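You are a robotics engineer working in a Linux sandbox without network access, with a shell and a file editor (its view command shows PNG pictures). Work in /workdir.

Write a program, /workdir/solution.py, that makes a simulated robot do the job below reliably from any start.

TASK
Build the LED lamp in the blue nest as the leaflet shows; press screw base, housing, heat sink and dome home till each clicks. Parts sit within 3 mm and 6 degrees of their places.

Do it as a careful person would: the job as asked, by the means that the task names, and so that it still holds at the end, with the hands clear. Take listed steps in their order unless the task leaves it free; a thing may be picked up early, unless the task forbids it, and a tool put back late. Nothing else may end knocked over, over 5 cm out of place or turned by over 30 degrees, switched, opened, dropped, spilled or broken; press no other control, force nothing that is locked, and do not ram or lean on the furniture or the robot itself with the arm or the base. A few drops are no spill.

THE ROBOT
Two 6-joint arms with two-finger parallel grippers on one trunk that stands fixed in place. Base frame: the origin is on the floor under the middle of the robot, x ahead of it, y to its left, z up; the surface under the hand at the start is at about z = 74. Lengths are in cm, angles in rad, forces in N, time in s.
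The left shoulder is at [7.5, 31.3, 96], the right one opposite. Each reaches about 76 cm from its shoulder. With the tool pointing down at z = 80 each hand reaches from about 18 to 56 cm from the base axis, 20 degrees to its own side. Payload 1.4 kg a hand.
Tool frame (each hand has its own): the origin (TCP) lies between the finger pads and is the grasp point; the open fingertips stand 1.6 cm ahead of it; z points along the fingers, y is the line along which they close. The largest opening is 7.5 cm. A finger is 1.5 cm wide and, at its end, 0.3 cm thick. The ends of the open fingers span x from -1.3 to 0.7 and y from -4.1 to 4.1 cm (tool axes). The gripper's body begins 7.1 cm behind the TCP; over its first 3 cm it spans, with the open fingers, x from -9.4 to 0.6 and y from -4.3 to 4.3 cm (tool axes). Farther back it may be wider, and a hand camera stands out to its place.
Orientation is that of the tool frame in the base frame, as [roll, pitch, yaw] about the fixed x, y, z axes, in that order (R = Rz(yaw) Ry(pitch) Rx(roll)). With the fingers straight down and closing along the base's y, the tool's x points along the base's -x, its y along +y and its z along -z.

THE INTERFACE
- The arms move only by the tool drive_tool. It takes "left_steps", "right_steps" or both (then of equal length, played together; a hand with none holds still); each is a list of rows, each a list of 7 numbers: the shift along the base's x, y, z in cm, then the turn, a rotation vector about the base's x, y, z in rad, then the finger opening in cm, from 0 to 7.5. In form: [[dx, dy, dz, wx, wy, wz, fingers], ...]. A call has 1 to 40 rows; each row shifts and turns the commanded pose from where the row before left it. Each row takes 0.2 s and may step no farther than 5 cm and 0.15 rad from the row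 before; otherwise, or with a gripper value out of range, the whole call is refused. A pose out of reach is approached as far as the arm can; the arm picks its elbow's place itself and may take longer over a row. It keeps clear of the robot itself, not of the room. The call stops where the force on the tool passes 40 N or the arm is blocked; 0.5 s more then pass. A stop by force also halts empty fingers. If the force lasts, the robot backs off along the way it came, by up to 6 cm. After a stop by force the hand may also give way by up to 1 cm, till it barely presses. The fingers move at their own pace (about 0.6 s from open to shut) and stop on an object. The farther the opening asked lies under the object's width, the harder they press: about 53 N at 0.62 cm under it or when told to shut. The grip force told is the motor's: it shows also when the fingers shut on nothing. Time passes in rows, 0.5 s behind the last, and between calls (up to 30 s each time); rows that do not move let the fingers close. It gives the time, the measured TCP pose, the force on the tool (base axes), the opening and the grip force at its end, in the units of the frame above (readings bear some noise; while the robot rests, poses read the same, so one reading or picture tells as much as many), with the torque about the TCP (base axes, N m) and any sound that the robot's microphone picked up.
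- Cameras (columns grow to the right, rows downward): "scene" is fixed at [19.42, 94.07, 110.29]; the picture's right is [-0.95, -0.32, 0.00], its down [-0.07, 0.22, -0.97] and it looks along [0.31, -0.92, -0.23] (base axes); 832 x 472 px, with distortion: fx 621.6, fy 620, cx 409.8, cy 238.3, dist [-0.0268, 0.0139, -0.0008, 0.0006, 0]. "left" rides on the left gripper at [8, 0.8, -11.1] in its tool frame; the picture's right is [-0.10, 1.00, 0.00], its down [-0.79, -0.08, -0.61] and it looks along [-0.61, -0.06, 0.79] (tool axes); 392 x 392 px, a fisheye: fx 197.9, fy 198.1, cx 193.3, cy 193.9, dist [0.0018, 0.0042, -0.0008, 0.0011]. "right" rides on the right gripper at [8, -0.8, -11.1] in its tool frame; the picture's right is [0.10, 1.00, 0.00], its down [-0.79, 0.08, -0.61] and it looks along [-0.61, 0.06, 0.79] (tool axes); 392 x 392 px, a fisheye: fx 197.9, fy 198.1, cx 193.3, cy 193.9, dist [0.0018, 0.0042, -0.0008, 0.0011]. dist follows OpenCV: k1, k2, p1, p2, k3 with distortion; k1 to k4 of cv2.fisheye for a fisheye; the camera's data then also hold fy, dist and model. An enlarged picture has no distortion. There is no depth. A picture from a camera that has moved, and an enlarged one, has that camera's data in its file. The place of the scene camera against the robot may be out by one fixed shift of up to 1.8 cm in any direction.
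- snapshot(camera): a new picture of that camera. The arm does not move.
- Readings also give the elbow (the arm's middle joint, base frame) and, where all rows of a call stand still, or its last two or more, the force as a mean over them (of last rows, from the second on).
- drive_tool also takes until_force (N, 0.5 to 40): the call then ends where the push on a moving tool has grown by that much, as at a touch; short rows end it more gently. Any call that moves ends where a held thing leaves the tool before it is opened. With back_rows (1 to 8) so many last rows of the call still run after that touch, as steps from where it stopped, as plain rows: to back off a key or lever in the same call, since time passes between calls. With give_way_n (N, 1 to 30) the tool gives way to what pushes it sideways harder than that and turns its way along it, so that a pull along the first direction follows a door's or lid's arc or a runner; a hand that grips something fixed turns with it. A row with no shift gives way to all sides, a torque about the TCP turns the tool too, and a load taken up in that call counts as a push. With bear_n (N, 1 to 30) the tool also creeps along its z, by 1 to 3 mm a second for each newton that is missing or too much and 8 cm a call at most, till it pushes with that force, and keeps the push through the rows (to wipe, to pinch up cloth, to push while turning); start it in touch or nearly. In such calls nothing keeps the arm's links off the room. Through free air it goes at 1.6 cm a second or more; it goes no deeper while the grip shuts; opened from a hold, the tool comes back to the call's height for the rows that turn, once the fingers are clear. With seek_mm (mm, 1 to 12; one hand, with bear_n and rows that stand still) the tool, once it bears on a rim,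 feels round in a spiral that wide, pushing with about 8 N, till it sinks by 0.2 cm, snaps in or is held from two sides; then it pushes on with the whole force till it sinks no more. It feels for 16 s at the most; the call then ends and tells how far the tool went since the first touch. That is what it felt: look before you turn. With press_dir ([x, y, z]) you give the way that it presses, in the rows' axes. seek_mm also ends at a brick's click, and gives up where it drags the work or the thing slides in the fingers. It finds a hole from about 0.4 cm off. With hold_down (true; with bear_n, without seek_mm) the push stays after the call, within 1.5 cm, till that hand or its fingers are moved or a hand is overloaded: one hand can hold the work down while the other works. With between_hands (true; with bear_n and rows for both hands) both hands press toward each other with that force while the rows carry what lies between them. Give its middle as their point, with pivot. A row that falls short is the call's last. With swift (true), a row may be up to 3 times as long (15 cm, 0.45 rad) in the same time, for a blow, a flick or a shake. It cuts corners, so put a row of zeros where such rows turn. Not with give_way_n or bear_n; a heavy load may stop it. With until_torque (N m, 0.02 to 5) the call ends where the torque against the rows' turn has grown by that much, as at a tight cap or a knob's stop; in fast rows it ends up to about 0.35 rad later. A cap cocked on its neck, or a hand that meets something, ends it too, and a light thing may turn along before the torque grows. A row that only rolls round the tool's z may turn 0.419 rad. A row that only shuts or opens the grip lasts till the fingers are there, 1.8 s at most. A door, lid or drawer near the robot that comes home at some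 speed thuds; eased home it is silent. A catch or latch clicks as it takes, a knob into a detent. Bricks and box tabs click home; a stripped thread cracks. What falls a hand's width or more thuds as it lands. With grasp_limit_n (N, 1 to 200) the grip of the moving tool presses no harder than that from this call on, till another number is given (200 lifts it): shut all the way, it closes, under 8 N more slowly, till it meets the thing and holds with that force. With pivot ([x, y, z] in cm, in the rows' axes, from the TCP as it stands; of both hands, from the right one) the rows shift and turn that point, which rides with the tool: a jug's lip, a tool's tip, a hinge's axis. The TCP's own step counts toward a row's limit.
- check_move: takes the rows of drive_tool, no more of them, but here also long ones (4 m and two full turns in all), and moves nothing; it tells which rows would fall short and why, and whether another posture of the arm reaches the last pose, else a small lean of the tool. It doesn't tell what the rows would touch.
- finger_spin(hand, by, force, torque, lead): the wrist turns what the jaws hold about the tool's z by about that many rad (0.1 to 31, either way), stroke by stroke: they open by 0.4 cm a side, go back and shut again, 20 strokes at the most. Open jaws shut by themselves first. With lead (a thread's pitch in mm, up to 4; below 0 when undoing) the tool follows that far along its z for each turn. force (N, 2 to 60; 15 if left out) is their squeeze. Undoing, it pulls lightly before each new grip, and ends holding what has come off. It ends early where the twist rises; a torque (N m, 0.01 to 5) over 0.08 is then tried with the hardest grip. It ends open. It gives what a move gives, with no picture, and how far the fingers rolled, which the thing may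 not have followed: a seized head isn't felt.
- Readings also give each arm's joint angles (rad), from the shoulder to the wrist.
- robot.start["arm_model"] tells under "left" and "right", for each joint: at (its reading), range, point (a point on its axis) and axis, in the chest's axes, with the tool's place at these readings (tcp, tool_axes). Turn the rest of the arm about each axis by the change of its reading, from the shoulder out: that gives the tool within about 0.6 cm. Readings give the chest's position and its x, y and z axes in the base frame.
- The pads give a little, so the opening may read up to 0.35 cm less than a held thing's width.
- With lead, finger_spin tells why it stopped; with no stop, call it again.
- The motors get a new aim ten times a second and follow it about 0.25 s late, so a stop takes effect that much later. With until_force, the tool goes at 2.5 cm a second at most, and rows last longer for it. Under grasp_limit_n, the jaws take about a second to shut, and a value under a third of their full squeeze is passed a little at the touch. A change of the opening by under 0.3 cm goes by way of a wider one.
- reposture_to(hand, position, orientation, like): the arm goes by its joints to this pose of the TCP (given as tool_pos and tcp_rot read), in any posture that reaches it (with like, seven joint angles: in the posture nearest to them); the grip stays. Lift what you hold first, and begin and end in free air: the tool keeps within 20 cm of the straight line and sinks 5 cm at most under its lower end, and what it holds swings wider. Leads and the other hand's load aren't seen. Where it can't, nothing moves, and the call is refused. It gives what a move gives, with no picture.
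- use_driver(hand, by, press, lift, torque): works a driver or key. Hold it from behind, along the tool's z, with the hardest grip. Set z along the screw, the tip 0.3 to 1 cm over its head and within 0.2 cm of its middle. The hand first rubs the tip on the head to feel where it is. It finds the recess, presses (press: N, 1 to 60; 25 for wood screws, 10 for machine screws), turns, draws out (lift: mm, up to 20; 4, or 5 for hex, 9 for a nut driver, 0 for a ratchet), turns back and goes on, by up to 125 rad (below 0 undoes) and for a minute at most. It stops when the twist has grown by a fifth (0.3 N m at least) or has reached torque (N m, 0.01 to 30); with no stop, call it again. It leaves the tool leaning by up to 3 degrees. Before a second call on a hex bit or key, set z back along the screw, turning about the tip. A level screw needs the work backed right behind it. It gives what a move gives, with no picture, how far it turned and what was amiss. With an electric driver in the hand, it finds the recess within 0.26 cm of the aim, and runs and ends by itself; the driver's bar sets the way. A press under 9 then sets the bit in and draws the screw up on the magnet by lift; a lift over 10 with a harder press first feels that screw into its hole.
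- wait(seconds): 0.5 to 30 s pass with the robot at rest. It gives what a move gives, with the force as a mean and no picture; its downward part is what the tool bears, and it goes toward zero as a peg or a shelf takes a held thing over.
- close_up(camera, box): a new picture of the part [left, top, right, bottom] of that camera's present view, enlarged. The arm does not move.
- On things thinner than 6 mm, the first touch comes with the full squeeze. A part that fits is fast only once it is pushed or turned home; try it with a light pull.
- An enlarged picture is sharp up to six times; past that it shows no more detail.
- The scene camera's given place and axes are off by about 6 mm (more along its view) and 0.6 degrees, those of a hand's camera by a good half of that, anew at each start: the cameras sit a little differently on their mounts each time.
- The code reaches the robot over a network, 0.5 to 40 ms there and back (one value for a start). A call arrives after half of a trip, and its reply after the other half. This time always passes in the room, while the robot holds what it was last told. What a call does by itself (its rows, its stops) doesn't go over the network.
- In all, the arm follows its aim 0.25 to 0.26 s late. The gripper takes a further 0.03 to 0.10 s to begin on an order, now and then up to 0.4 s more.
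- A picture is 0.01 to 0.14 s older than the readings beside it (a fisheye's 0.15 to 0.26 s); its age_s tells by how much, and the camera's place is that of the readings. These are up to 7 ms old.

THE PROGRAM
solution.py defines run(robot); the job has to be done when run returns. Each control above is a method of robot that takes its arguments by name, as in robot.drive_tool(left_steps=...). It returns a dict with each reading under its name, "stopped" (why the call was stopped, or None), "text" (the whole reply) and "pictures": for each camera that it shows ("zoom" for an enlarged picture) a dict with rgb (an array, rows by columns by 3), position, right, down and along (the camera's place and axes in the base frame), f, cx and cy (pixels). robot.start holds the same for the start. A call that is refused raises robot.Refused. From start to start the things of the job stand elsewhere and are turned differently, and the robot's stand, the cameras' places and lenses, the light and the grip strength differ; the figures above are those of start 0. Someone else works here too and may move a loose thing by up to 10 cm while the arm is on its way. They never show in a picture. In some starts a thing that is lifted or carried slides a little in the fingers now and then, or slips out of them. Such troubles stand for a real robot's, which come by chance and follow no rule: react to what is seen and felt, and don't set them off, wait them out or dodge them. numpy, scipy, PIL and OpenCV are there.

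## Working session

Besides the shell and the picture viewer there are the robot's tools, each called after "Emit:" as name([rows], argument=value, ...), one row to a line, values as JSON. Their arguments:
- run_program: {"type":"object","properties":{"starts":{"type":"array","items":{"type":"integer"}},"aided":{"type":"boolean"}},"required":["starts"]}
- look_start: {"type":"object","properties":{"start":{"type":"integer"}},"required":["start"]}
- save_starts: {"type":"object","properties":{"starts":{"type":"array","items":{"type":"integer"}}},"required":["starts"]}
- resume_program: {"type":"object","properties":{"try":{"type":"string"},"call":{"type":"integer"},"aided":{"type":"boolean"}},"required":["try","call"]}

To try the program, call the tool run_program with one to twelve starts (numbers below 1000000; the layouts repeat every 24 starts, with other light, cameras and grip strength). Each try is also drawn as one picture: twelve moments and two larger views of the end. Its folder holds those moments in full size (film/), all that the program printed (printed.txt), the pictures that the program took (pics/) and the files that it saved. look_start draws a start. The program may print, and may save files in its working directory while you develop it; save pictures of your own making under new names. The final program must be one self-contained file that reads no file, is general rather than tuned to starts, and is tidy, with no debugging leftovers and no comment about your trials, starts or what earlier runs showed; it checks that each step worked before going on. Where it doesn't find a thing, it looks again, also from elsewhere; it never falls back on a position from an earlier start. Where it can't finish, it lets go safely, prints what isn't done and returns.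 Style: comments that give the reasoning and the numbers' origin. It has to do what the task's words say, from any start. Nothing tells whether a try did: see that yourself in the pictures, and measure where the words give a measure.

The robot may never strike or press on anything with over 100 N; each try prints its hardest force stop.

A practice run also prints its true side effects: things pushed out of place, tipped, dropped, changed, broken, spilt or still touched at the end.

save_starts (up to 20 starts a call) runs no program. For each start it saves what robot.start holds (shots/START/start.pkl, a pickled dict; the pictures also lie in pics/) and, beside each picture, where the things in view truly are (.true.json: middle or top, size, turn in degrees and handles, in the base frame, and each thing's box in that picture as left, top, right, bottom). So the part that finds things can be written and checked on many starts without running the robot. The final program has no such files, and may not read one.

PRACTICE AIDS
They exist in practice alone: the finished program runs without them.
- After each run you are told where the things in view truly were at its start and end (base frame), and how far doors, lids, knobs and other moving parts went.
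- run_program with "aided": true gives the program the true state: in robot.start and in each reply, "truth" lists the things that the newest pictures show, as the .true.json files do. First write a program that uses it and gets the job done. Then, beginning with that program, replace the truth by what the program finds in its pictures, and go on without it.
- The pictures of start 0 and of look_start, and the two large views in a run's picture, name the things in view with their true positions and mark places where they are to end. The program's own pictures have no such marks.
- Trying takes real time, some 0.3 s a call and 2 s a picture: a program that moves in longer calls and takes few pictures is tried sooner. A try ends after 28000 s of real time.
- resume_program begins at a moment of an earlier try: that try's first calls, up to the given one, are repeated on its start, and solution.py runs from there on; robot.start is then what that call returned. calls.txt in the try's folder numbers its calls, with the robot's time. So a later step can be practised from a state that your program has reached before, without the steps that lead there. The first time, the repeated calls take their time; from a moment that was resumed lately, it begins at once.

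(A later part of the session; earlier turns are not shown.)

```bash
cd /workdir; cat dev/src/0_head.py dev/src/1_vision.py
```

```text
"""Builds the LED lamp in the blue nest, in the leaflet's order.

The joint readings are out by millimetres and degrees, while the parts fit with half a
millimetre of play. So every grip and every insertion is steered by sight: the known
shapes of nest and parts are fitted to the edges in close-ups from the hand cameras.
One hand carries a part; the other watches from the side, which gives the depth that
one camera lacks. Lengths are in cm, angles in rad, forces in N.
"""

import time
from dataclasses import dataclass

import cv2
import numpy as np
from scipy.spatial import ConvexHull
from scipy.spatial.transform import Rotation
# ---------------------------------------------------------------- poses (4 x 4, cm)

UP = np.array([0.0, 0.0, 1.0])


def turn(vector):
    return cv2.Rodrigues(np.array(vector, float))[0]


def turn_vector(matrix):
    return Rotation.from_matrix(matrix).as_rotvec()


def pose(place=(0, 0, 0), axes=None):
    T = np.eye(4)
    T[:3, 3] = place
    if axes is not None:
        T[:3, :3] = axes
    return T


def inverse(T):
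    return pose(-T[:3, :3].T @ T[:3, 3], T[:3, :3].T)


def apply(T, points):
    return np.asarray(points, float) @ T[:3, :3].T + T[:3, 3]


def unit(v):
    v = np.asarray(v, float)
    return v / np.maximum(np.linalg.norm(v, axis=-1, keepdims=True), 1e-12)


def spun(angle):
    return pose(axes=turn(angle * UP))


def raised(T, height):
    return pose(height * UP) @ T


def heading(T):
    return np.arctan2(T[1, 0], T[0, 0])


def lean(T):
    return np.arccos(np.clip(T[2, 2], -1, 1))


def wrapped(angle, period=2 * np.pi):
    return (angle + period / 2) % period - period / 2


def ring(radius, height, count=16):
    a = np.arange(count) * 2 * np.pi / count
    return np.c_[radius * np.cos(a), radius * np.sin(a), np.full(count, float(height))]


def difference(A, B):
    """Shift and rotation vector, in the outer frame, that lead from pose B to pose A."""
    return np.r_[A[:3, 3] - B[:3, 3], turn_vector(A[:3, :3] @ B[:3, :3].T)]


def moved(T, step):
    return pose(T[:3, 3] + step[:3], turn(step[3:]) @ T[:3, :3])


# ---------------------------------------------------------------- solids


class Lathe:
    """A solid of revolution. Profile rows are (radius, height, whether an edge shows there)."""

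    def __init__(self, profile, at=(0, 0, 0), outline=True, count=48):
        self.profile = np.array(profile, float)
        self.at = np.array(at, float)
        self.outline = outline
        self.count = count
        self.per_side = np.ceil(np.abs(np.diff(self.profile[:, 1])) / 0.2 - 0.3).astype(int)

    def edges(self, eye):
        """Points and tangents of its sharp rims and of its outline as seen from eye."""
        eye = eye - self.at
        points = [ring(r, z, self.count) for r, z, sharp in self.profile if sharp]
        tangents = [np.cross(UP, ring(1, 0, self.count))] * len(points)
        if self.outline and self.per_side.sum():
            k = np.repeat(np.arange(len(self.per_side)), self.per_side)
            s = np.concatenate([(np.arange(n) + 0.5) / n for n in self.per_side if n])
            dr, dz = (self.profile[k + 1] - self.profile[k])[:, :2].T
            r, z = self.profile[k, 0] + s * dr, self.profile[k, 1] + s * dz
            # The outline lies where the surface normal is square to the line of sight.
            cosine = (r + dr / dz * (eye[2] - z)) / max(np.hypot(eye[0], eye[1]), 1e-6)
            half = np.where(np.abs(cosine) < 0.95, np.arccos(np.clip(cosine, -1, 1)), np.nan)
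            for b in np.arctan2(eye[1], eye[0]) + np.array([half, -half]):
                points.append(np.c_[r * np.cos(b), r * np.sin(b), z])
                tangents.append(unit(np.c_[dr * np.cos(b), dr * np.sin(b), dz]))
        if not points:
            return np.zeros((0, 3)), np.zeros((0, 3))
        return np.vstack(points) + self.at, np.vstack(tangents)

    def depth(self, eye, rays):
        """Distance along each unit ray to the first hit, or infinity."""
        o = eye - self.at
        result = np.full(len(rays), np.inf)
        size = np.hypot(self.profile[:, 0], self.profile[:, 1]).max()
        near = o @ o - (rays @ o) ** 2 < size ** 2
        d = rays[near]
        r0, z0 = self.profile[:-1, 0, None], self.profile[:-1, 1, None]
        dr, dz = np.diff(self.profile[:, 0])[:, None], np.diff(self.profile[:, 1])[:, None]
        dz = np.where(np.abs(dz) < 1e-3, 1e-3, dz)
        # Each profile segment is a cone: dz * radius = u + v * distance.
        u, v = r0 * dz + dr * (o[2] - z0), dr * d[:, 2]
        a = dz ** 2 * (d[:, 0] ** 2 + d[:, 1] ** 2) - v ** 2
        b = dz ** 2 * (d[:, :2] @ o[:2]) - u * v
        c = dz ** 2 * (o[:2] @ o[:2]) - u ** 2
        with np.errstate(invalid="ignore", divide="ignore"):
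            root = np.sqrt(b * b - a * c)
            t = np.array([(-b - root) / a, (-b + root) / a])
            s = (o[2] + t * d[:, 2] - z0) / dz
            result[near] = np.where((s >= 0) & (s <= 1) & (t > 0), t, np.inf).min(axis=(0, 1))
        return result


class Block:
    """A box between two corners. With show=False it only hides what lies behind it."""

    def __init__(self, low, high, show=True, spacing=0.15):
        self.low, self.high = np.array(low, float), np.array(high, float)
        self.counts = (((self.high - self.low) / spacing).astype(int) * show).tolist()

    def edges(self, eye):
        points, tangents = [np.zeros((0, 3))], [np.zeros((0, 3))]
        for axis, n in enumerate(self.counts):
            for corner in ((0, 0), (0, 1), (1, 0), (1, 1)) if n > 1 else ():
                share = np.tile(np.insert(np.array(corner, float), axis, 0), (n, 1))
                share[:, axis] = (np.arange(n) + 1) / (n + 1)
                points.append(self.low + share * (self.high - self.low))
                tangents.append(np.tile(np.eye(3)[axis], (n, 1)))
        return np.vstack(points), np.vstack(tangents)

    def depth(self, eye, rays):
        with np.errstate(invalid="ignore", divide="ignore"):
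            a, b = (self.low - eye) / rays, (self.high - eye) / rays
            enter, leave = np.minimum(a, b).max(axis=1), np.maximum(a, b).min(axis=1)
            return np.where((enter < leave) & (enter > 0), enter, np.inf)


class Slab(Block):
    """A plate with rounded edges: only its outline is sharp in a picture."""

    def __init__(self, low, high, radius):
        super().__init__(np.array(low) + 0.4 * radius, np.array(high) - 0.4 * radius)
        self.core = Block(np.array(low) + radius, np.array(high) - radius, spacing=0.35)
        self.radius = radius

    def edges(self, eye):
        points, tangents = self.core.edges(eye)
        outward = np.sign(points - (self.low + self.high) / 2) * (1 - tangents)
        normal = unit(np.cross(tangents, points - eye))
        normal *= np.sign(np.sum(normal * outward, axis=1))[:, None]
        points = points + self.radius * normal
        points[(normal * outward < -1e-9).any(axis=1)] = np.nan
        return points, tangents


class Hull:
    """A convex solid that only hides what lies behind it."""

    def __init__(self, corners):
        self.faces = np.unique(ConvexHull(corners).equations.round(6), axis=0)

    def hit(self, eye, rays):
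        """Distance along each ray to the solid, and the number of the face that it meets."""
        slope = rays @ self.faces[:, :3].T
        far = -(self.faces[:, :3] @ eye + self.faces[:, 3]) / np.where(slope == 0, 1e-12, slope)
        enter = np.where(slope < 0, far, -np.inf)
        leave = np.where(slope < 0, np.inf, far).min(axis=1)
        first = enter.max(axis=1)
        return np.where((first < leave) & (first > 0), first, np.inf), enter.argmax(axis=1)

    def depth(self, eye, rays):
        return self.hit(eye, rays)[0]


class Wire:
    """A chain of straight edges that hides nothing."""

    def __init__(self, corners):
        corners = np.array(corners, float)
        sides = np.diff(corners, axis=0)
        share = np.linspace(0.15, 0.85, 12)[:, None, None]
        self.points = (corners[:-1] + share * sides).reshape(-1, 3)
        self.tangents = np.tile(unit(sides), (len(share), 1))

    def edges(self, eye):
        return self.points, self.tangents

    def depth(self, eye, rays):
        return np.full(len(rays), np.inf)


# ---------------------------------------------------------------- pictures and fitting


class Node:
    """A pose to be fitted: a camera, or a thing made of solids.

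    shift (cm) and tilt (rad) say how far it may lie from the first guess, as one
    number or one for each axis; with no shift the pose is taken as known.
    """

    def __init__(self, T, solids=(), shift=0.0, tilt=0.0, show=True):
        self.T, self.guess = T.copy(), T.copy()
        self.solids, self.show = solids, show
        self.spread = np.r_[np.ones(3) * shift, np.ones(3) * tilt] + 1e-6
        self.free = np.any(shift)
        self.seen = self.matched = 0
        self.error = self.spread

    @property
    def quality(self):
        """The share of its visible edge points that the pictures bear out."""
        return self.matched / max(self.seen, 20)

    def depth(self, eye, rays):
        eye, rays = apply(inverse(self.T), eye), rays @ self.T[:3, :3]
        return np.min([solid.depth(eye, rays) for solid in self.solids], axis=0)


class View:
    """One picture with its lens, and the camera's pose as the robot reads it."""

    def __init__(self, picture):
        self.rgb = np.asarray(picture["rgb"], np.float32)
        self.size = np.array(self.rgb.shape[1::-1])
        self.focal = np.array([picture["f"], picture.get("fy", picture["f"])], float)
        self.middle = np.array([picture["cx"], picture["cy"]], float)
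        self.fisheye = picture["dist"] if picture.get("model") == "fisheye" else None
        axes = np.array([picture["right"], picture["down"], picture["along"]], float).T
        self.read = pose(picture["position"], Rotation.from_matrix(axes).as_matrix())

    def _bend(self, angle):
        return 1 + sum(k * angle ** (2 * i + 2) for i, k in enumerate(self.fisheye))

    def pixels(self, points):
        """Where points, given in the camera's frame, lie in the picture."""
        if self.fisheye is None:
            flat = points[..., :2] / np.maximum(points[..., 2:], 1e-3)
        else:
            r = np.maximum(np.linalg.norm(points[..., :2], axis=-1, keepdims=True), 1e-9)
            angle = np.arctan2(r, points[..., 2:])
            flat = points[..., :2] / r * angle * self._bend(angle)
        return flat * self.focal + self.middle

    def rays(self, pixels):
        flat = (np.asarray(pixels, float) - self.middle) / self.focal
        if self.fisheye is None:
            return unit(np.concatenate([flat, np.ones_like(flat[..., :1])], axis=-1))
        r = angle = np.maximum(np.linalg.norm(flat, axis=-1, keepdims=True), 1e-9)
        for _ in range(3):
            angle = r / self._bend(angle)
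        return np.concatenate([flat / r * np.sin(angle), np.cos(angle)], axis=-1)

    def holds(self, pixels, margin=3):
        inside = ((pixels > margin) & (pixels < self.size - 1 - margin)).all(axis=-1)
        if self.fisheye is not None:  # the lit disc ends 1.07 rad off the axis
            inside &= np.linalg.norm((pixels - self.middle) / self.focal, axis=-1) < 1.04
        return inside

    def colours(self, pixels, image=None):
        grid = np.asarray(pixels, np.float32)
        flat = grid.reshape(len(grid), -1, 2)
        image = self.rgb if image is None else image
        values = cv2.remap(image, flat, None, cv2.INTER_LINEAR, borderMode=cv2.BORDER_REPLICATE)
        return values.reshape(grid.shape[:-1] + image.shape[2:])


def visible_edges(view, camera, thing, things):
    """The thing's edge points in sight: index, place, pixel and the edge's normal there."""
    eye, back = camera[:3, 3], inverse(camera)
    own_eye = apply(inverse(thing.T), eye)
    found = [solid.edges(own_eye) for solid in thing.solids]
    points = apply(thing.T, np.vstack([f[0] for f in found]))
    tangents = np.vstack([f[1] for f in found]) @ thing.T[:3, :3].T
    index = np.flatnonzero(view.holds(view.pixels(apply(back, points))))
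    for other in things:
        sight = points[index] - eye
        far = np.linalg.norm(sight, axis=1)
        index = index[other.depth(eye, sight / far[:, None]) > far - 0.04]
    points, tangents = points[index], tangents[index]
    pixels = view.pixels(apply(back, points))
    along = unit(view.pixels(apply(back, points + 0.01 * tangents)) - pixels)
    return index, points, pixels, np.c_[-along[:, 1], along[:, 0]]


def find_steps(view, pixels, normals, reach):
    """Colour steps across each edge point: their offsets (px) and how clear they are (0 to 1)."""
    offsets = np.arange(-reach - 3.0, reach + 4)
    along = np.c_[normals[:, 1], -normals[:, 0]]
    # Averaging along the edge takes the grain out without blurring the step.
    sideways = np.linspace(-3, 3, 5) if view.fisheye is None else np.linspace(-1, 1, 3)
    grid = (pixels[:, None, None] + offsets[None, :, None, None] * normals[:, None, None]
            + sideways[None, None, :, None] * along[:, None, None])
    line = view.colours(grid).mean(axis=2)
    slope = 0.7 * (line[:, 3:-1] - line[:, 1:-3]) + 0.3 * (line[:, 4:] - line[:, :-4])
    slope = np.linalg.norm(slope, axis=2)
    before, at, after = slope[:, :-2], slope[:, 1:-1], slope[:, 2:]
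    peak = (at > before) & (at >= after)
    place = offsets[3:-3] + np.where(
        peak, 0.5 * (after - before) / np.maximum(2 * at - before - after, 1e-6), 0)
    clear = np.maximum(at - 6, 0)  # grain alone gives steps of up to about 6 grey levels
    return place, np.where(peak, clear / (clear + 15), 0)


def match_edges(view, pixels, normals, width):
    """For each edge point, the offset of the likeliest step within about width px, and its weight."""
    place, clear = find_steps(view, pixels, normals, int(2.5 * width + 1))
    score = clear * np.exp(-0.5 * (place / width) ** 2)
    best = score.argmax(axis=1)
    rows = np.arange(len(best))
    score, total = score[rows, best], score.sum(axis=1)
    return place[rows, best], score * score / (total + 0.05), clear[rows, best]


def fit(shots, things, start=0.3):
    """Move the free cameras and things until their edges lie on the pictures' edges.

    shots are (view, camera) pairs. Edges are first sought about start cm from where
    they are expected, then in an ever narrower band, down to about a pixel.
    """
    cameras = list({id(camera): camera for _, camera in shots}.values())
    free = [node for node in cameras + list(things) if node.free]
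    slot = {id(node): slice(6 * i, 6 * i + 6) for i, node in enumerate(free)}
    prior = np.concatenate([node.spread for node in free]) ** -2
    rounds = int(np.log(start / 0.012) / np.log(1.45)) + 3
    for band in start / 1.45 ** np.maximum(np.arange(rounds) - 1, 0):
        normal_matrix = np.diag(prior)
        pull = prior * np.concatenate([difference(node.guess, node.T) for node in free])
        for node in cameras + list(things):
            node.seen = node.matched = 0
        for view, camera in shots:
            back = inverse(camera.T)
            for thing in things:
                if not thing.show or not (thing.free or camera.free):
                    continue
                _, points, pixels, normals = visible_edges(view, camera.T, thing, things)
                if len(points) < 3:
                    continue
                # Pixels that an edge moves along its normal for each cm along x, y and z.
                nudged = view.pixels(apply(back, points[:, None] + 0.01 * np.eye(3)))
                gain = np.einsum("nij,nj->ni", nudged - pixels[:, None], normals) / 0.01
                scale = np.median(np.linalg.norm(gain, axis=1))
                width = max(band * scale, 1.2 if view.fisheye is None else 0.8)
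                offset, weight, clear = match_edges(view, pixels, normals, width)
                rows = np.zeros((len(points), len(prior)))
                for node, sign in ((thing, 1), (camera, -1)):
                    node.seen += len(points)
                    node.matched += int(np.sum((np.abs(offset) < width) & (clear > 0.15)))
                    if node.free:
                        lever = points - node.T[:3, 3]
                        rows[:, slot[id(node)]] = sign * np.c_[gain, np.cross(lever, gain)]
                weight = 0.15 * weight / width ** 2  # neighbouring points share their errors
                normal_matrix += rows.T @ (rows * weight[:, None])
                pull += rows.T @ (weight * offset)
        covariance = np.linalg.inv(normal_matrix)
        step = covariance @ pull
        for node in free:
            node.T = moved(node.T, step[slot[id(node)]])
            node.error = np.sqrt(np.diag(covariance))[slot[id(node)]]


def edge_field(view, shrink):
    """How clearly an edge runs through each pixel of the shrunk picture, as a vector at twice
    the edge normal's angle, so that light-to-dark and dark-to-light count alike."""
    small = cv2.resize(view.rgb, None, fx=1 / shrink, fy=1 / shrink, interpolation=cv2.INTER_AREA)
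    gx, gy = (cv2.Sobel(small, cv2.CV_32F, *order, ksize=3) / 4 for order in ((1, 0), (0, 1)))
    field = np.dstack([(gx * gx - gy * gy).sum(axis=2), 2 * (gx * gy).sum(axis=2)])
    strength = np.maximum(np.sqrt(np.linalg.norm(field, axis=2, keepdims=True)) - 6, 0)
    return cv2.GaussianBlur((unit(field) * strength / (strength + 30)).astype(np.float32), (0, 0), 1.0)


def search(view, camera, guesses, others=(), reach=2.0, grain=0.12):
    """Slide each guessed thing up to reach cm across the picture, in steps of grain cm.

    Gives the best match as (score from 0 to 1, pose).
    """
    eye, back = camera[:3, 3], inverse(camera)
    middle = guesses[0].T[:3, 3]
    scale = view.focal[0] / np.linalg.norm(middle - eye)
    shrink = max(1.0, grain * scale)
    n = int(reach * scale / shrink) + 1
    field = np.pad(edge_field(view, shrink), ((n, n + 1), (n, n + 1), (0, 0)))
    best = (0.0, guesses[0].T)
    for thing in guesses:
        _, points, pixels, normals = visible_edges(view, camera, thing, [thing, *others])
        if len(points) < 10:
            continue
        doubled = np.c_[normals[:, 0] ** 2 - normals[:, 1] ** 2, 2 * normals[:, 0] * normals[:, 1]]
        cells = np.round((pixels + 0.5) / shrink - 0.5).astype(int)
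        score = sum(field[v:v + 2 * n + 1, u:u + 2 * n + 1] @ d
                    for (u, v), d in zip(cells, doubled.astype(np.float32))) / len(points)
        row, column = np.unravel_index(score.argmax(), score.shape)
        if score[row, column] > best[0]:
            centre = apply(back, points.mean(axis=0))
            ray = view.rays(view.pixels(centre) + shrink * np.array([column - n, row - n]))
            shift = camera[:3, :3] @ (ray * np.linalg.norm(centre) - centre)
            best = (float(score[row, column]), pose(shift) @ thing.T)
    return best
```

```bash
cd /workdir; cat dev/src/2_shapes.py dev/src/3_arm.py
```

```text
# ---------------------------------------------------------------- the things of the job
# All sizes were measured in close-ups. A thing's origin is the middle of its foot.

TABLE = 74.0
WORK_AREA = ((18, 72), (-52, 52))  # x and y: from the robot's stand to the end of its reach


def is_green(rgb):
    r, g, b = np.moveaxis(rgb, -1, 0)
    return (g > 1.2 * r + 22) & (g > 0.95 * b)


def is_blue(rgb):
    r, g, b = np.moveaxis(rgb, -1, 0)
    return (b > 1.2 * r + 8) & (b > 1.08 * g)


def is_yellow(rgb):
    r, g, b = np.moveaxis(rgb, -1, 0)
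    return (r > 1.25 * b + 25) & (g > 1.1 * b + 15)


def is_black(rgb):
    return rgb.max(axis=-1) < 75


def is_pale(rgb):
    return (rgb.min(axis=-1) > 85) & ~is_green(rgb) & ~is_blue(rgb)


def is_metal(rgb):
    return (rgb[..., 0] > 55) & ~is_green(rgb) & ~is_blue(rgb)


def is_hollow(rgb):
    return is_green(rgb) | is_black(rgb)


@dataclass(eq=False)
class Kind:
    """A thing's shape and looks, and for a part, how it is held and where it goes."""

    name: str
    solids: list
    radius: float
    height: float
    marks: list = ()  # (points, colour test, share of the points that must pass)
    keyed: bool = False  # whether its turn about its own axis shows in its outline
    width: float = 0.0  # between the fingers
    tips: float = 0.0  # height of the fingertips on it: clear of what it goes into
    squeeze: float = 40.0
    on: "Kind" = None  # the thing that it goes on or into
    seat: float = 0.0  # its height over that thing's foot when it is home
    entry: float = 0.0  # how far above its seat it first can touch
    clicks: bool = False

    def bounds(self, margin=0.0):
        r = self.radius + margin
        return np.vstack([ring(r, -margin / 2), ring(r, self.height + margin / 2)])


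NEST = Kind(
    "nest",
    [Slab((-5.47, -3.94, -0.06), (5.47, 3.94, 0.81), 0.12),
     Lathe([(2.4, 0.81, 1), (2.4, 3.4, 1), (1.55, 3.4, 1), (1.35, 3.19, 1), (1.35, 2, 0), (0, 2, 0)]),
     *(Lathe([(0.41, 0.81, 1), (0.41, 0.93, 0), (0.295, 1.04, 1), (0, 1.04, 0)], (x, y, 0), False, 12)
       for x in (-4.545, 4.545) for y in (-3.02, 3.02))],
    radius=6.7, height=3.4, keyed=True, marks=[(ring(2.0, 3.4), is_blue, 0.6)])

BASE = Kind(
    "screw base",
    [Lathe([(1.3, 0.7, 0), (1.3, 2.6, 1), (1.17, 2.6, 1), (1.17, 0.7, 0), (0, 0.7, 0)])],
    radius=1.3, height=2.6, marks=[(ring(1.235, 2.6), is_metal, 0.6)],
    width=2.6, tips=1.75, on=NEST, seat=1.9, entry=1.0, clicks=True)

HOUSING = Kind(
    "lamp housing",
    [Lathe([(0, 0.07, 0), (1.12, 0.07, 1), (1.12, 0.8, 0), (1.44, 0.8, 1), (1.775, 1.69, 0),
            (2.7, 3.14, 1), (2.7, 4.2, 1), (2.505, 4.2, 1), (2.505, 3.14, 0), (1.35, 1.2, 0),
            (1.35, 2.18, 1), (1.22, 2.18, 1), (1.22, 1, 0), (0, 1, 0)])],
    radius=2.7, height=4.2, marks=[(ring(2.6, 4.2), is_pale, 0.7), (ring(1.9, 4.2), is_metal, 0.7)],
    width=5.4, tips=2.75, on=BASE, seat=1.8, entry=0.8, clicks=True)

SLEEVE = Kind(
    "driver sleeve",
    [Lathe([(0.9, 0, 0), (0.97, 0, 0), (1.045, 0.04, 1), (1.045, 4.3, 0), (0.995, 4.4, 1),
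            (0.895, 4.4, 1), (0.895, 0, 0)])],
    radius=1.05, height=4.4, marks=[(ring(0.8, 4.4), is_black, 0.6)],
    width=2.1, tips=3.2, squeeze=25.0, on=HOUSING, seat=1.0, entry=1.2)

BOARD = Kind(
    "driver board",
    [Block((-0.75, -0.08, 0), (0.75, 0.08, 4.25)), Block((-0.4, -0.08, 4.25), (0.4, 0.08, 5.8)),
     Block((-0.375, -0.52, 1.4), (0.375, 0.52, 2.25)),
     *(Lathe([(0, 2.72, 0), (0.25, 2.72, 1), (0.25, 3.76, 1), (0, 3.76, 0)], (0, y, 0), count=12)
       for y in (-0.35, 0.35))],
    radius=0.8, height=5.8, keyed=True, marks=[(ring(0.35, 1.85), is_yellow, 0.2)],
    width=0.16, tips=4.65, squeeze=25.0, on=SLEEVE, seat=0.0, entry=4.4)

SINK = Kind(
    "heat sink",
    [Lathe([(1.1, 0.2, 1), (1.3, 0, 0), (2.33, 0, 0), (2.45, 0.12, 1), (2.45, 0.5, 0), (2.7, 0.5, 1),
            (2.7, 1.4, 1), (2.357, 1.4, 1), (2.357, 1.875, 1), (2.243, 2, 1), (1.1, 2, 1),
            (1.1, 0.2, 0)])],
    radius=2.7, height=2.0, marks=[(ring(1.7, 2), is_metal, 0.7), (ring(0.6, 2), is_hollow, 0.6)],
    width=5.4, tips=0.55, on=HOUSING, seat=3.7, entry=1.7, clicks=True)

DIODES = Kind(
    "diode board",
    [Lathe([(0, 0, 0), (2.05, 0, 1), (2.05, 0.16, 1), (0, 0.16, 0)]),
     Block((-0.8, -0.585, 0.16), (0.8, 0.585, 1.055)),
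     Block((-0.45, -0.13, 1.055), (0.45, 0.13, 1.056), spacing=0.1)],
    radius=2.05, height=1.06, keyed=True, marks=[(ring(1.6, 0.22, 60), is_yellow, 0.12)],
    width=1.17, tips=0.35, squeeze=25.0, on=BOARD, seat=4.7, entry=1.1)

DOME = Kind(
    "diffuser dome",
    [Lathe([(0, 0, 0), (2.75, 0, 1),
            *((2.75 * np.cos(a), 1.02 + 2.73 * np.sin(a), 0) for a in np.linspace(0, np.pi / 2, 25))])],
    radius=2.75, height=3.75,
    marks=[(np.vstack([ring(0.6, 3.6), ring(1.6, 3.2)]), is_pale, 0.9)],
    width=5.5, tips=0.25, on=SINK, seat=1.4, entry=0.6, clicks=True)

HOLDER = Kind(
    "parts holder",
    [Slab((-8.5, -3.2, 0), (8.5, 3.2, 0.8), 0.2), Block((-1.24, -0.62, 0.8), (1.24, 0.62, 2.0)),
     Lathe([(2.0, 0.8, 1), (2.0, 2.0, 1), (1.55, 2.0, 1), (1.39, 1.83, 1), (1.39, 0.8, 0)], (5.38, 0, 0))],
    radius=9.0, height=2.0, keyed=True)
ON_HOLDER = {BOARD: pose((0, 0, 0.8)), DIODES: pose((-5.2, 0, 1.8))}

PARTS = (BASE, HOUSING, SLEEVE, BOARD, SINK, DIODES, DOME)  # steps 2 to 8 of the leaflet

# Two pairs of ribs in the sleeve guide the driver board along the sleeve's x.
# Their tops slope in toward the slot.
RIBS = [Hull([(i * x, j * y, z) for x in (0.55, 0.9)
              for y, z in ((0.13, 0), (0.13, 3.95), (0.33, 4.3), (0.33, 0))])
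        for i in (-1, 1) for j in (-1, 1)]

# A finger in the tool frame, with y counted from its pad: cross-sections as
# (z, least x, greatest x, thickness), and its outline as the hand's camera sees it.
FINGER = ((1.6, -0.6, 0.7, 0.3), (-1.35, -3.4, 0.7, 0.8), (-5.2, -9.4, 0.7, 3.0))
FINGER_OUTLINE = ((0.7, 1.55, -3.3), (0.7, 0.77, -1.25), (0.7, 0.29, 1.5), (0.62, 0.0, 1.55),
                  (-0.42, 0.0, 1.55), (-1.55, 0.0, 0.42))
PAD = np.array([-0.05, 0.0, 0.9])  # the middle of the pads' last 1.4 cm


def finger_corners(opening, side, sections=FINGER, margin=0.0):
    return np.array([(x, side * (opening / 2 + y), z + margin) for z, least, most, thick in sections
                     for x in (least - margin, most + margin) for y in (-margin, thick + margin)])


def hand_solids(opening):
    """What the gripper hides, with a margin that keeps its own edges out of a fit."""
    return [Hull(finger_corners(opening, side, FINGER[i:i + 2], 0.07))
            for side in (-1, 1) for i in (0, 1)] + [Block((-9.4, -5, -20), (1, 5, -5.1), show=False)]


def hand_points(opening):
    """Points all over the fingers and the camera, to check the room round a grip."""
    fingers = np.array([finger_corners(opening, side).reshape(3, 4, 3) for side in (-1, 1)])
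    share = np.linspace(0, 1, 5)[:, None, None, None, None]
    rails = fingers[:, :-1] + share * np.diff(fingers, axis=1)
    between = (rails[..., :2, :] + rails[..., 2:, :]) / 2
    camera = [(8.5 + x, y, -11.6 + z) for x, z in ((2.3, 0), (-2.3, 0), (0, 2.3), (0, -2.3))
              for y in (-2.4, 0, 2.4)]
    return np.vstack([rails.reshape(-1, 3), between.reshape(-1, 3), camera])
# ---------------------------------------------------------------- the arms


class Trouble(Exception):
    """A step did not work out; it may be tried again."""


def tool_axes(yaw, tilt):
    """Fingers down, then tipped forward by tilt, then turned to face along yaw."""
    return turn(yaw * UP) @ turn((0, -tilt, 0)) @ np.diag([-1.0, 1.0, -1.0])


class Arm:
    """One arm: its kinematics, its commanded pose, and how far its readings are out."""

    def __init__(self, robot, side, readings):
        self.robot, self.side, self.readings = robot, side, readings
        self.sign = 1 if side == "left" else -1
        model = robot.start["arm_model"][side]
        chest = pose(readings["chest position"], np.array(readings["chest axes"]).T)
        real = np.linalg.norm(model["axis"], axis=1) > 0.5  # the model lists one joint too many
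        self.zero, self.limits = np.array(model["at"])[real], np.array(model["range"])[real]
        self.pivots = apply(chest, model["point"])[real]
        self.hinges = unit(np.array(model["axis"])[real] @ chest[:3, :3].T)
        axes = Rotation.from_matrix(np.array(model["tool_axes"]).T).as_matrix()
        self.tool_at_zero = chest @ pose(model["tcp"], axes)
        self.lens = View(robot.start["pictures"][side])
        self.mount = inverse(self.read) @ self.lens.read
        self.drift = np.zeros(6)  # from the pose that is read to the true one
        self.aim = self.read
        self.fingers = self.opening

    @property
    def read(self):
        axes = Rotation.from_euler("xyz", self.readings[self.side + "_tcp_rot"]).as_matrix()
        return pose(self.readings[self.side + "_tool_pos"], axes)

    @property
    def tool(self):
        return moved(self.read, self.drift)

    @property
    def camera(self):
        return self.tool @ self.mount

    @property
    def opening(self):
        return float(self.readings[self.side + "_opening"])

    @property
    def force(self):
        return np.array(self.readings[self.side + "_contact_force"], float)

    def hand(self):
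        return Node(self.tool, hand_solids(self.opening), show=False)

    def camera_is_at(self, T):
        self.drift = difference(T @ inverse(self.mount), self.read)

    def bearing(self, place):
        return np.arctan2(*(place - self.pivots[0])[1::-1])

    def stretch(self, place):
        return np.linalg.norm((place - self.pivots[0])[:2])

    def _forward(self, angles):
        T, hinges, pivots = np.eye(4), [], []
        for hinge, pivot, angle in zip(self.hinges, self.pivots, angles - self.zero):
            hinges.append(T[:3, :3] @ hinge)
            pivots.append(apply(T, pivot))
            R = turn(hinge * angle)
            T = T @ pose(pivot - R @ pivot, R)
        T = T @ self.tool_at_zero
        return T, np.c_[np.cross(hinges, T[:3, 3] - pivots), hinges].T

    def reaches(self, T, margin=0.1):
        """Whether the tool gets to this pose with margin rad to spare in every joint."""
        goal = moved(T, -self.drift)
        low, high = self.limits[:, 0] + margin, self.limits[:, 1] - margin
        low[2] += 0.2 + 2 * margin  # a nearly straight elbow leaves no reach for corrections
        angles = np.array([-self.sign * self.bearing(T[:3, 3]), 0.6, 1.6, 0.5, 1.57, 0])
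        scale = np.array([1, 1, 1, 20, 20, 20])  # a turn counts as at the hand's length
        for _ in range(30):
            now, jacobian = self._forward(angles)
            error, jacobian = difference(goal, now) * scale, jacobian * scale[:, None]
            if np.linalg.norm(error) < 0.02:
                return True
            step = np.linalg.solve(jacobian.T @ jacobian + np.eye(6), jacobian.T @ error)
            angles = np.clip(angles + step * min(1, 0.5 / np.abs(step).max()), low, high)
        return False

    def drive(self, rows, **options):
        """Play rows of a step and a finger opening; gives the robot's reply."""
        steps = [[float(value) for value in row] for row in rows]
        reply = self.robot.drive_tool(**{self.side + "_steps": steps}, **options)
        self.readings.update(reply)
        self.fingers = steps[-1][6]
        for row in steps:
            self.aim = moved(self.aim, np.array(row[:6]))
        if reply["stopped"]:  # the robot then takes up its command where it stands
            self.aim = self.read
        time.sleep(0.25)  # pictures are this much older than the readings
        return reply

    def step(self, step, pace=2.5, **options):
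        """Shift and turn the command, by pace cm a row, easing in and out of long moves."""
        length = max(np.linalg.norm(step[:3]) / pace, np.linalg.norm(step[3:]) / 0.12)
        shares = np.ones(int(np.clip(np.ceil(length), 1, 36)))
        if length > 1 and pace > 1:
            shares = np.r_[0.25, 0.6, shares[1:], 0.6, 0.25]
        return self.drive([np.r_[step * s, self.fingers] for s in shares / shares.sum()], **options)

    def go(self, T, pace=2.5):
        """Move straight through free air to a true pose."""
        reply = self.step(difference(moved(T, -self.drift), self.aim), pace)
        if reply["stopped"]:
            raise Trouble(f"the {self.side} arm was stopped: {reply['stopped']}")
        if np.linalg.norm(difference(self.aim, self.read)[:3]) > 1.2:  # more than friction explains
            self.aim = self.read

    def set_fingers(self, opening, rows=3, **options):
        widths = np.linspace(self.opening, min(opening, 7.5), rows + 1)[1:]
        return self.drive([np.r_[np.zeros(6), np.clip(w, 0, 7.5)] for w in widths], **options)

    def snapshot(self):
        return View(self.robot.snapshot(camera=self.side)["pictures"][self.side])

    def close_up(self, points):
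        """A close-up that holds these points, enlarged no more than the six times that are sharp."""
        seen = apply(inverse(self.camera), points)
        pixels = np.clip(self.lens.pixels(seen), 0, self.lens.size)
        low, high = pixels.min(axis=0), pixels.max(axis=0)
        # A close-up is flat, so away from the lens's axis a smaller box fills it.
        least = self.lens.size / 12 * max(unit(seen.mean(axis=0))[2], 0.5)
        half = np.maximum((high - low) / 2, least)
        middle = np.clip((low + high) / 2, half, self.lens.size - half)
        box = [int(round(v)) for v in np.r_[middle - half, middle + half]]
        return View(self.robot.close_up(camera=self.side, box=box)["pictures"]["zoom"])


class Steering:
    """Turns a seen error into a step that also takes up the joints' friction and play."""

    # Half the dead band at the tool, outward, sideways and upward, measured with the cameras.
    SLACK = np.array([0.08, 0.2, 0.3])

    def __init__(self, arm):
        self.arm = arm
        self.axes = turn(arm.bearing(arm.tool[:3, 3]) * UP)
        self.lead = self._lead()
        self.taken = np.clip((arm.aim - arm.read)[:3, 3] @ self.axes, -self.SLACK, self.SLACK)

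    def _lead(self):
        return (self.arm.aim - self.arm.tool)[:3, 3] @ self.axes

    def toward(self, goal, tolerance=0.025, pace=0.5, **options):
        """Take one step toward this true pose of the tool."""
        lead = self._lead()
        self.taken = np.clip(self.taken + lead - self.lead, -self.SLACK, self.SLACK)
        self.lead = lead
        error = difference(goal, self.arm.tool)
        shift = error[:3] @ self.axes
        way = np.sign(shift)
        missing = np.maximum(0.8 * self.SLACK - way * self.taken, 0)
        # An axis that is on target eases back into its play, so that a chamfer can guide it.
        shift = np.where(np.abs(shift) > tolerance, shift + way * missing, -0.3 * self.taken)
        return self.arm.step(np.r_[self.axes @ shift, error[3:]], pace, **options)
```

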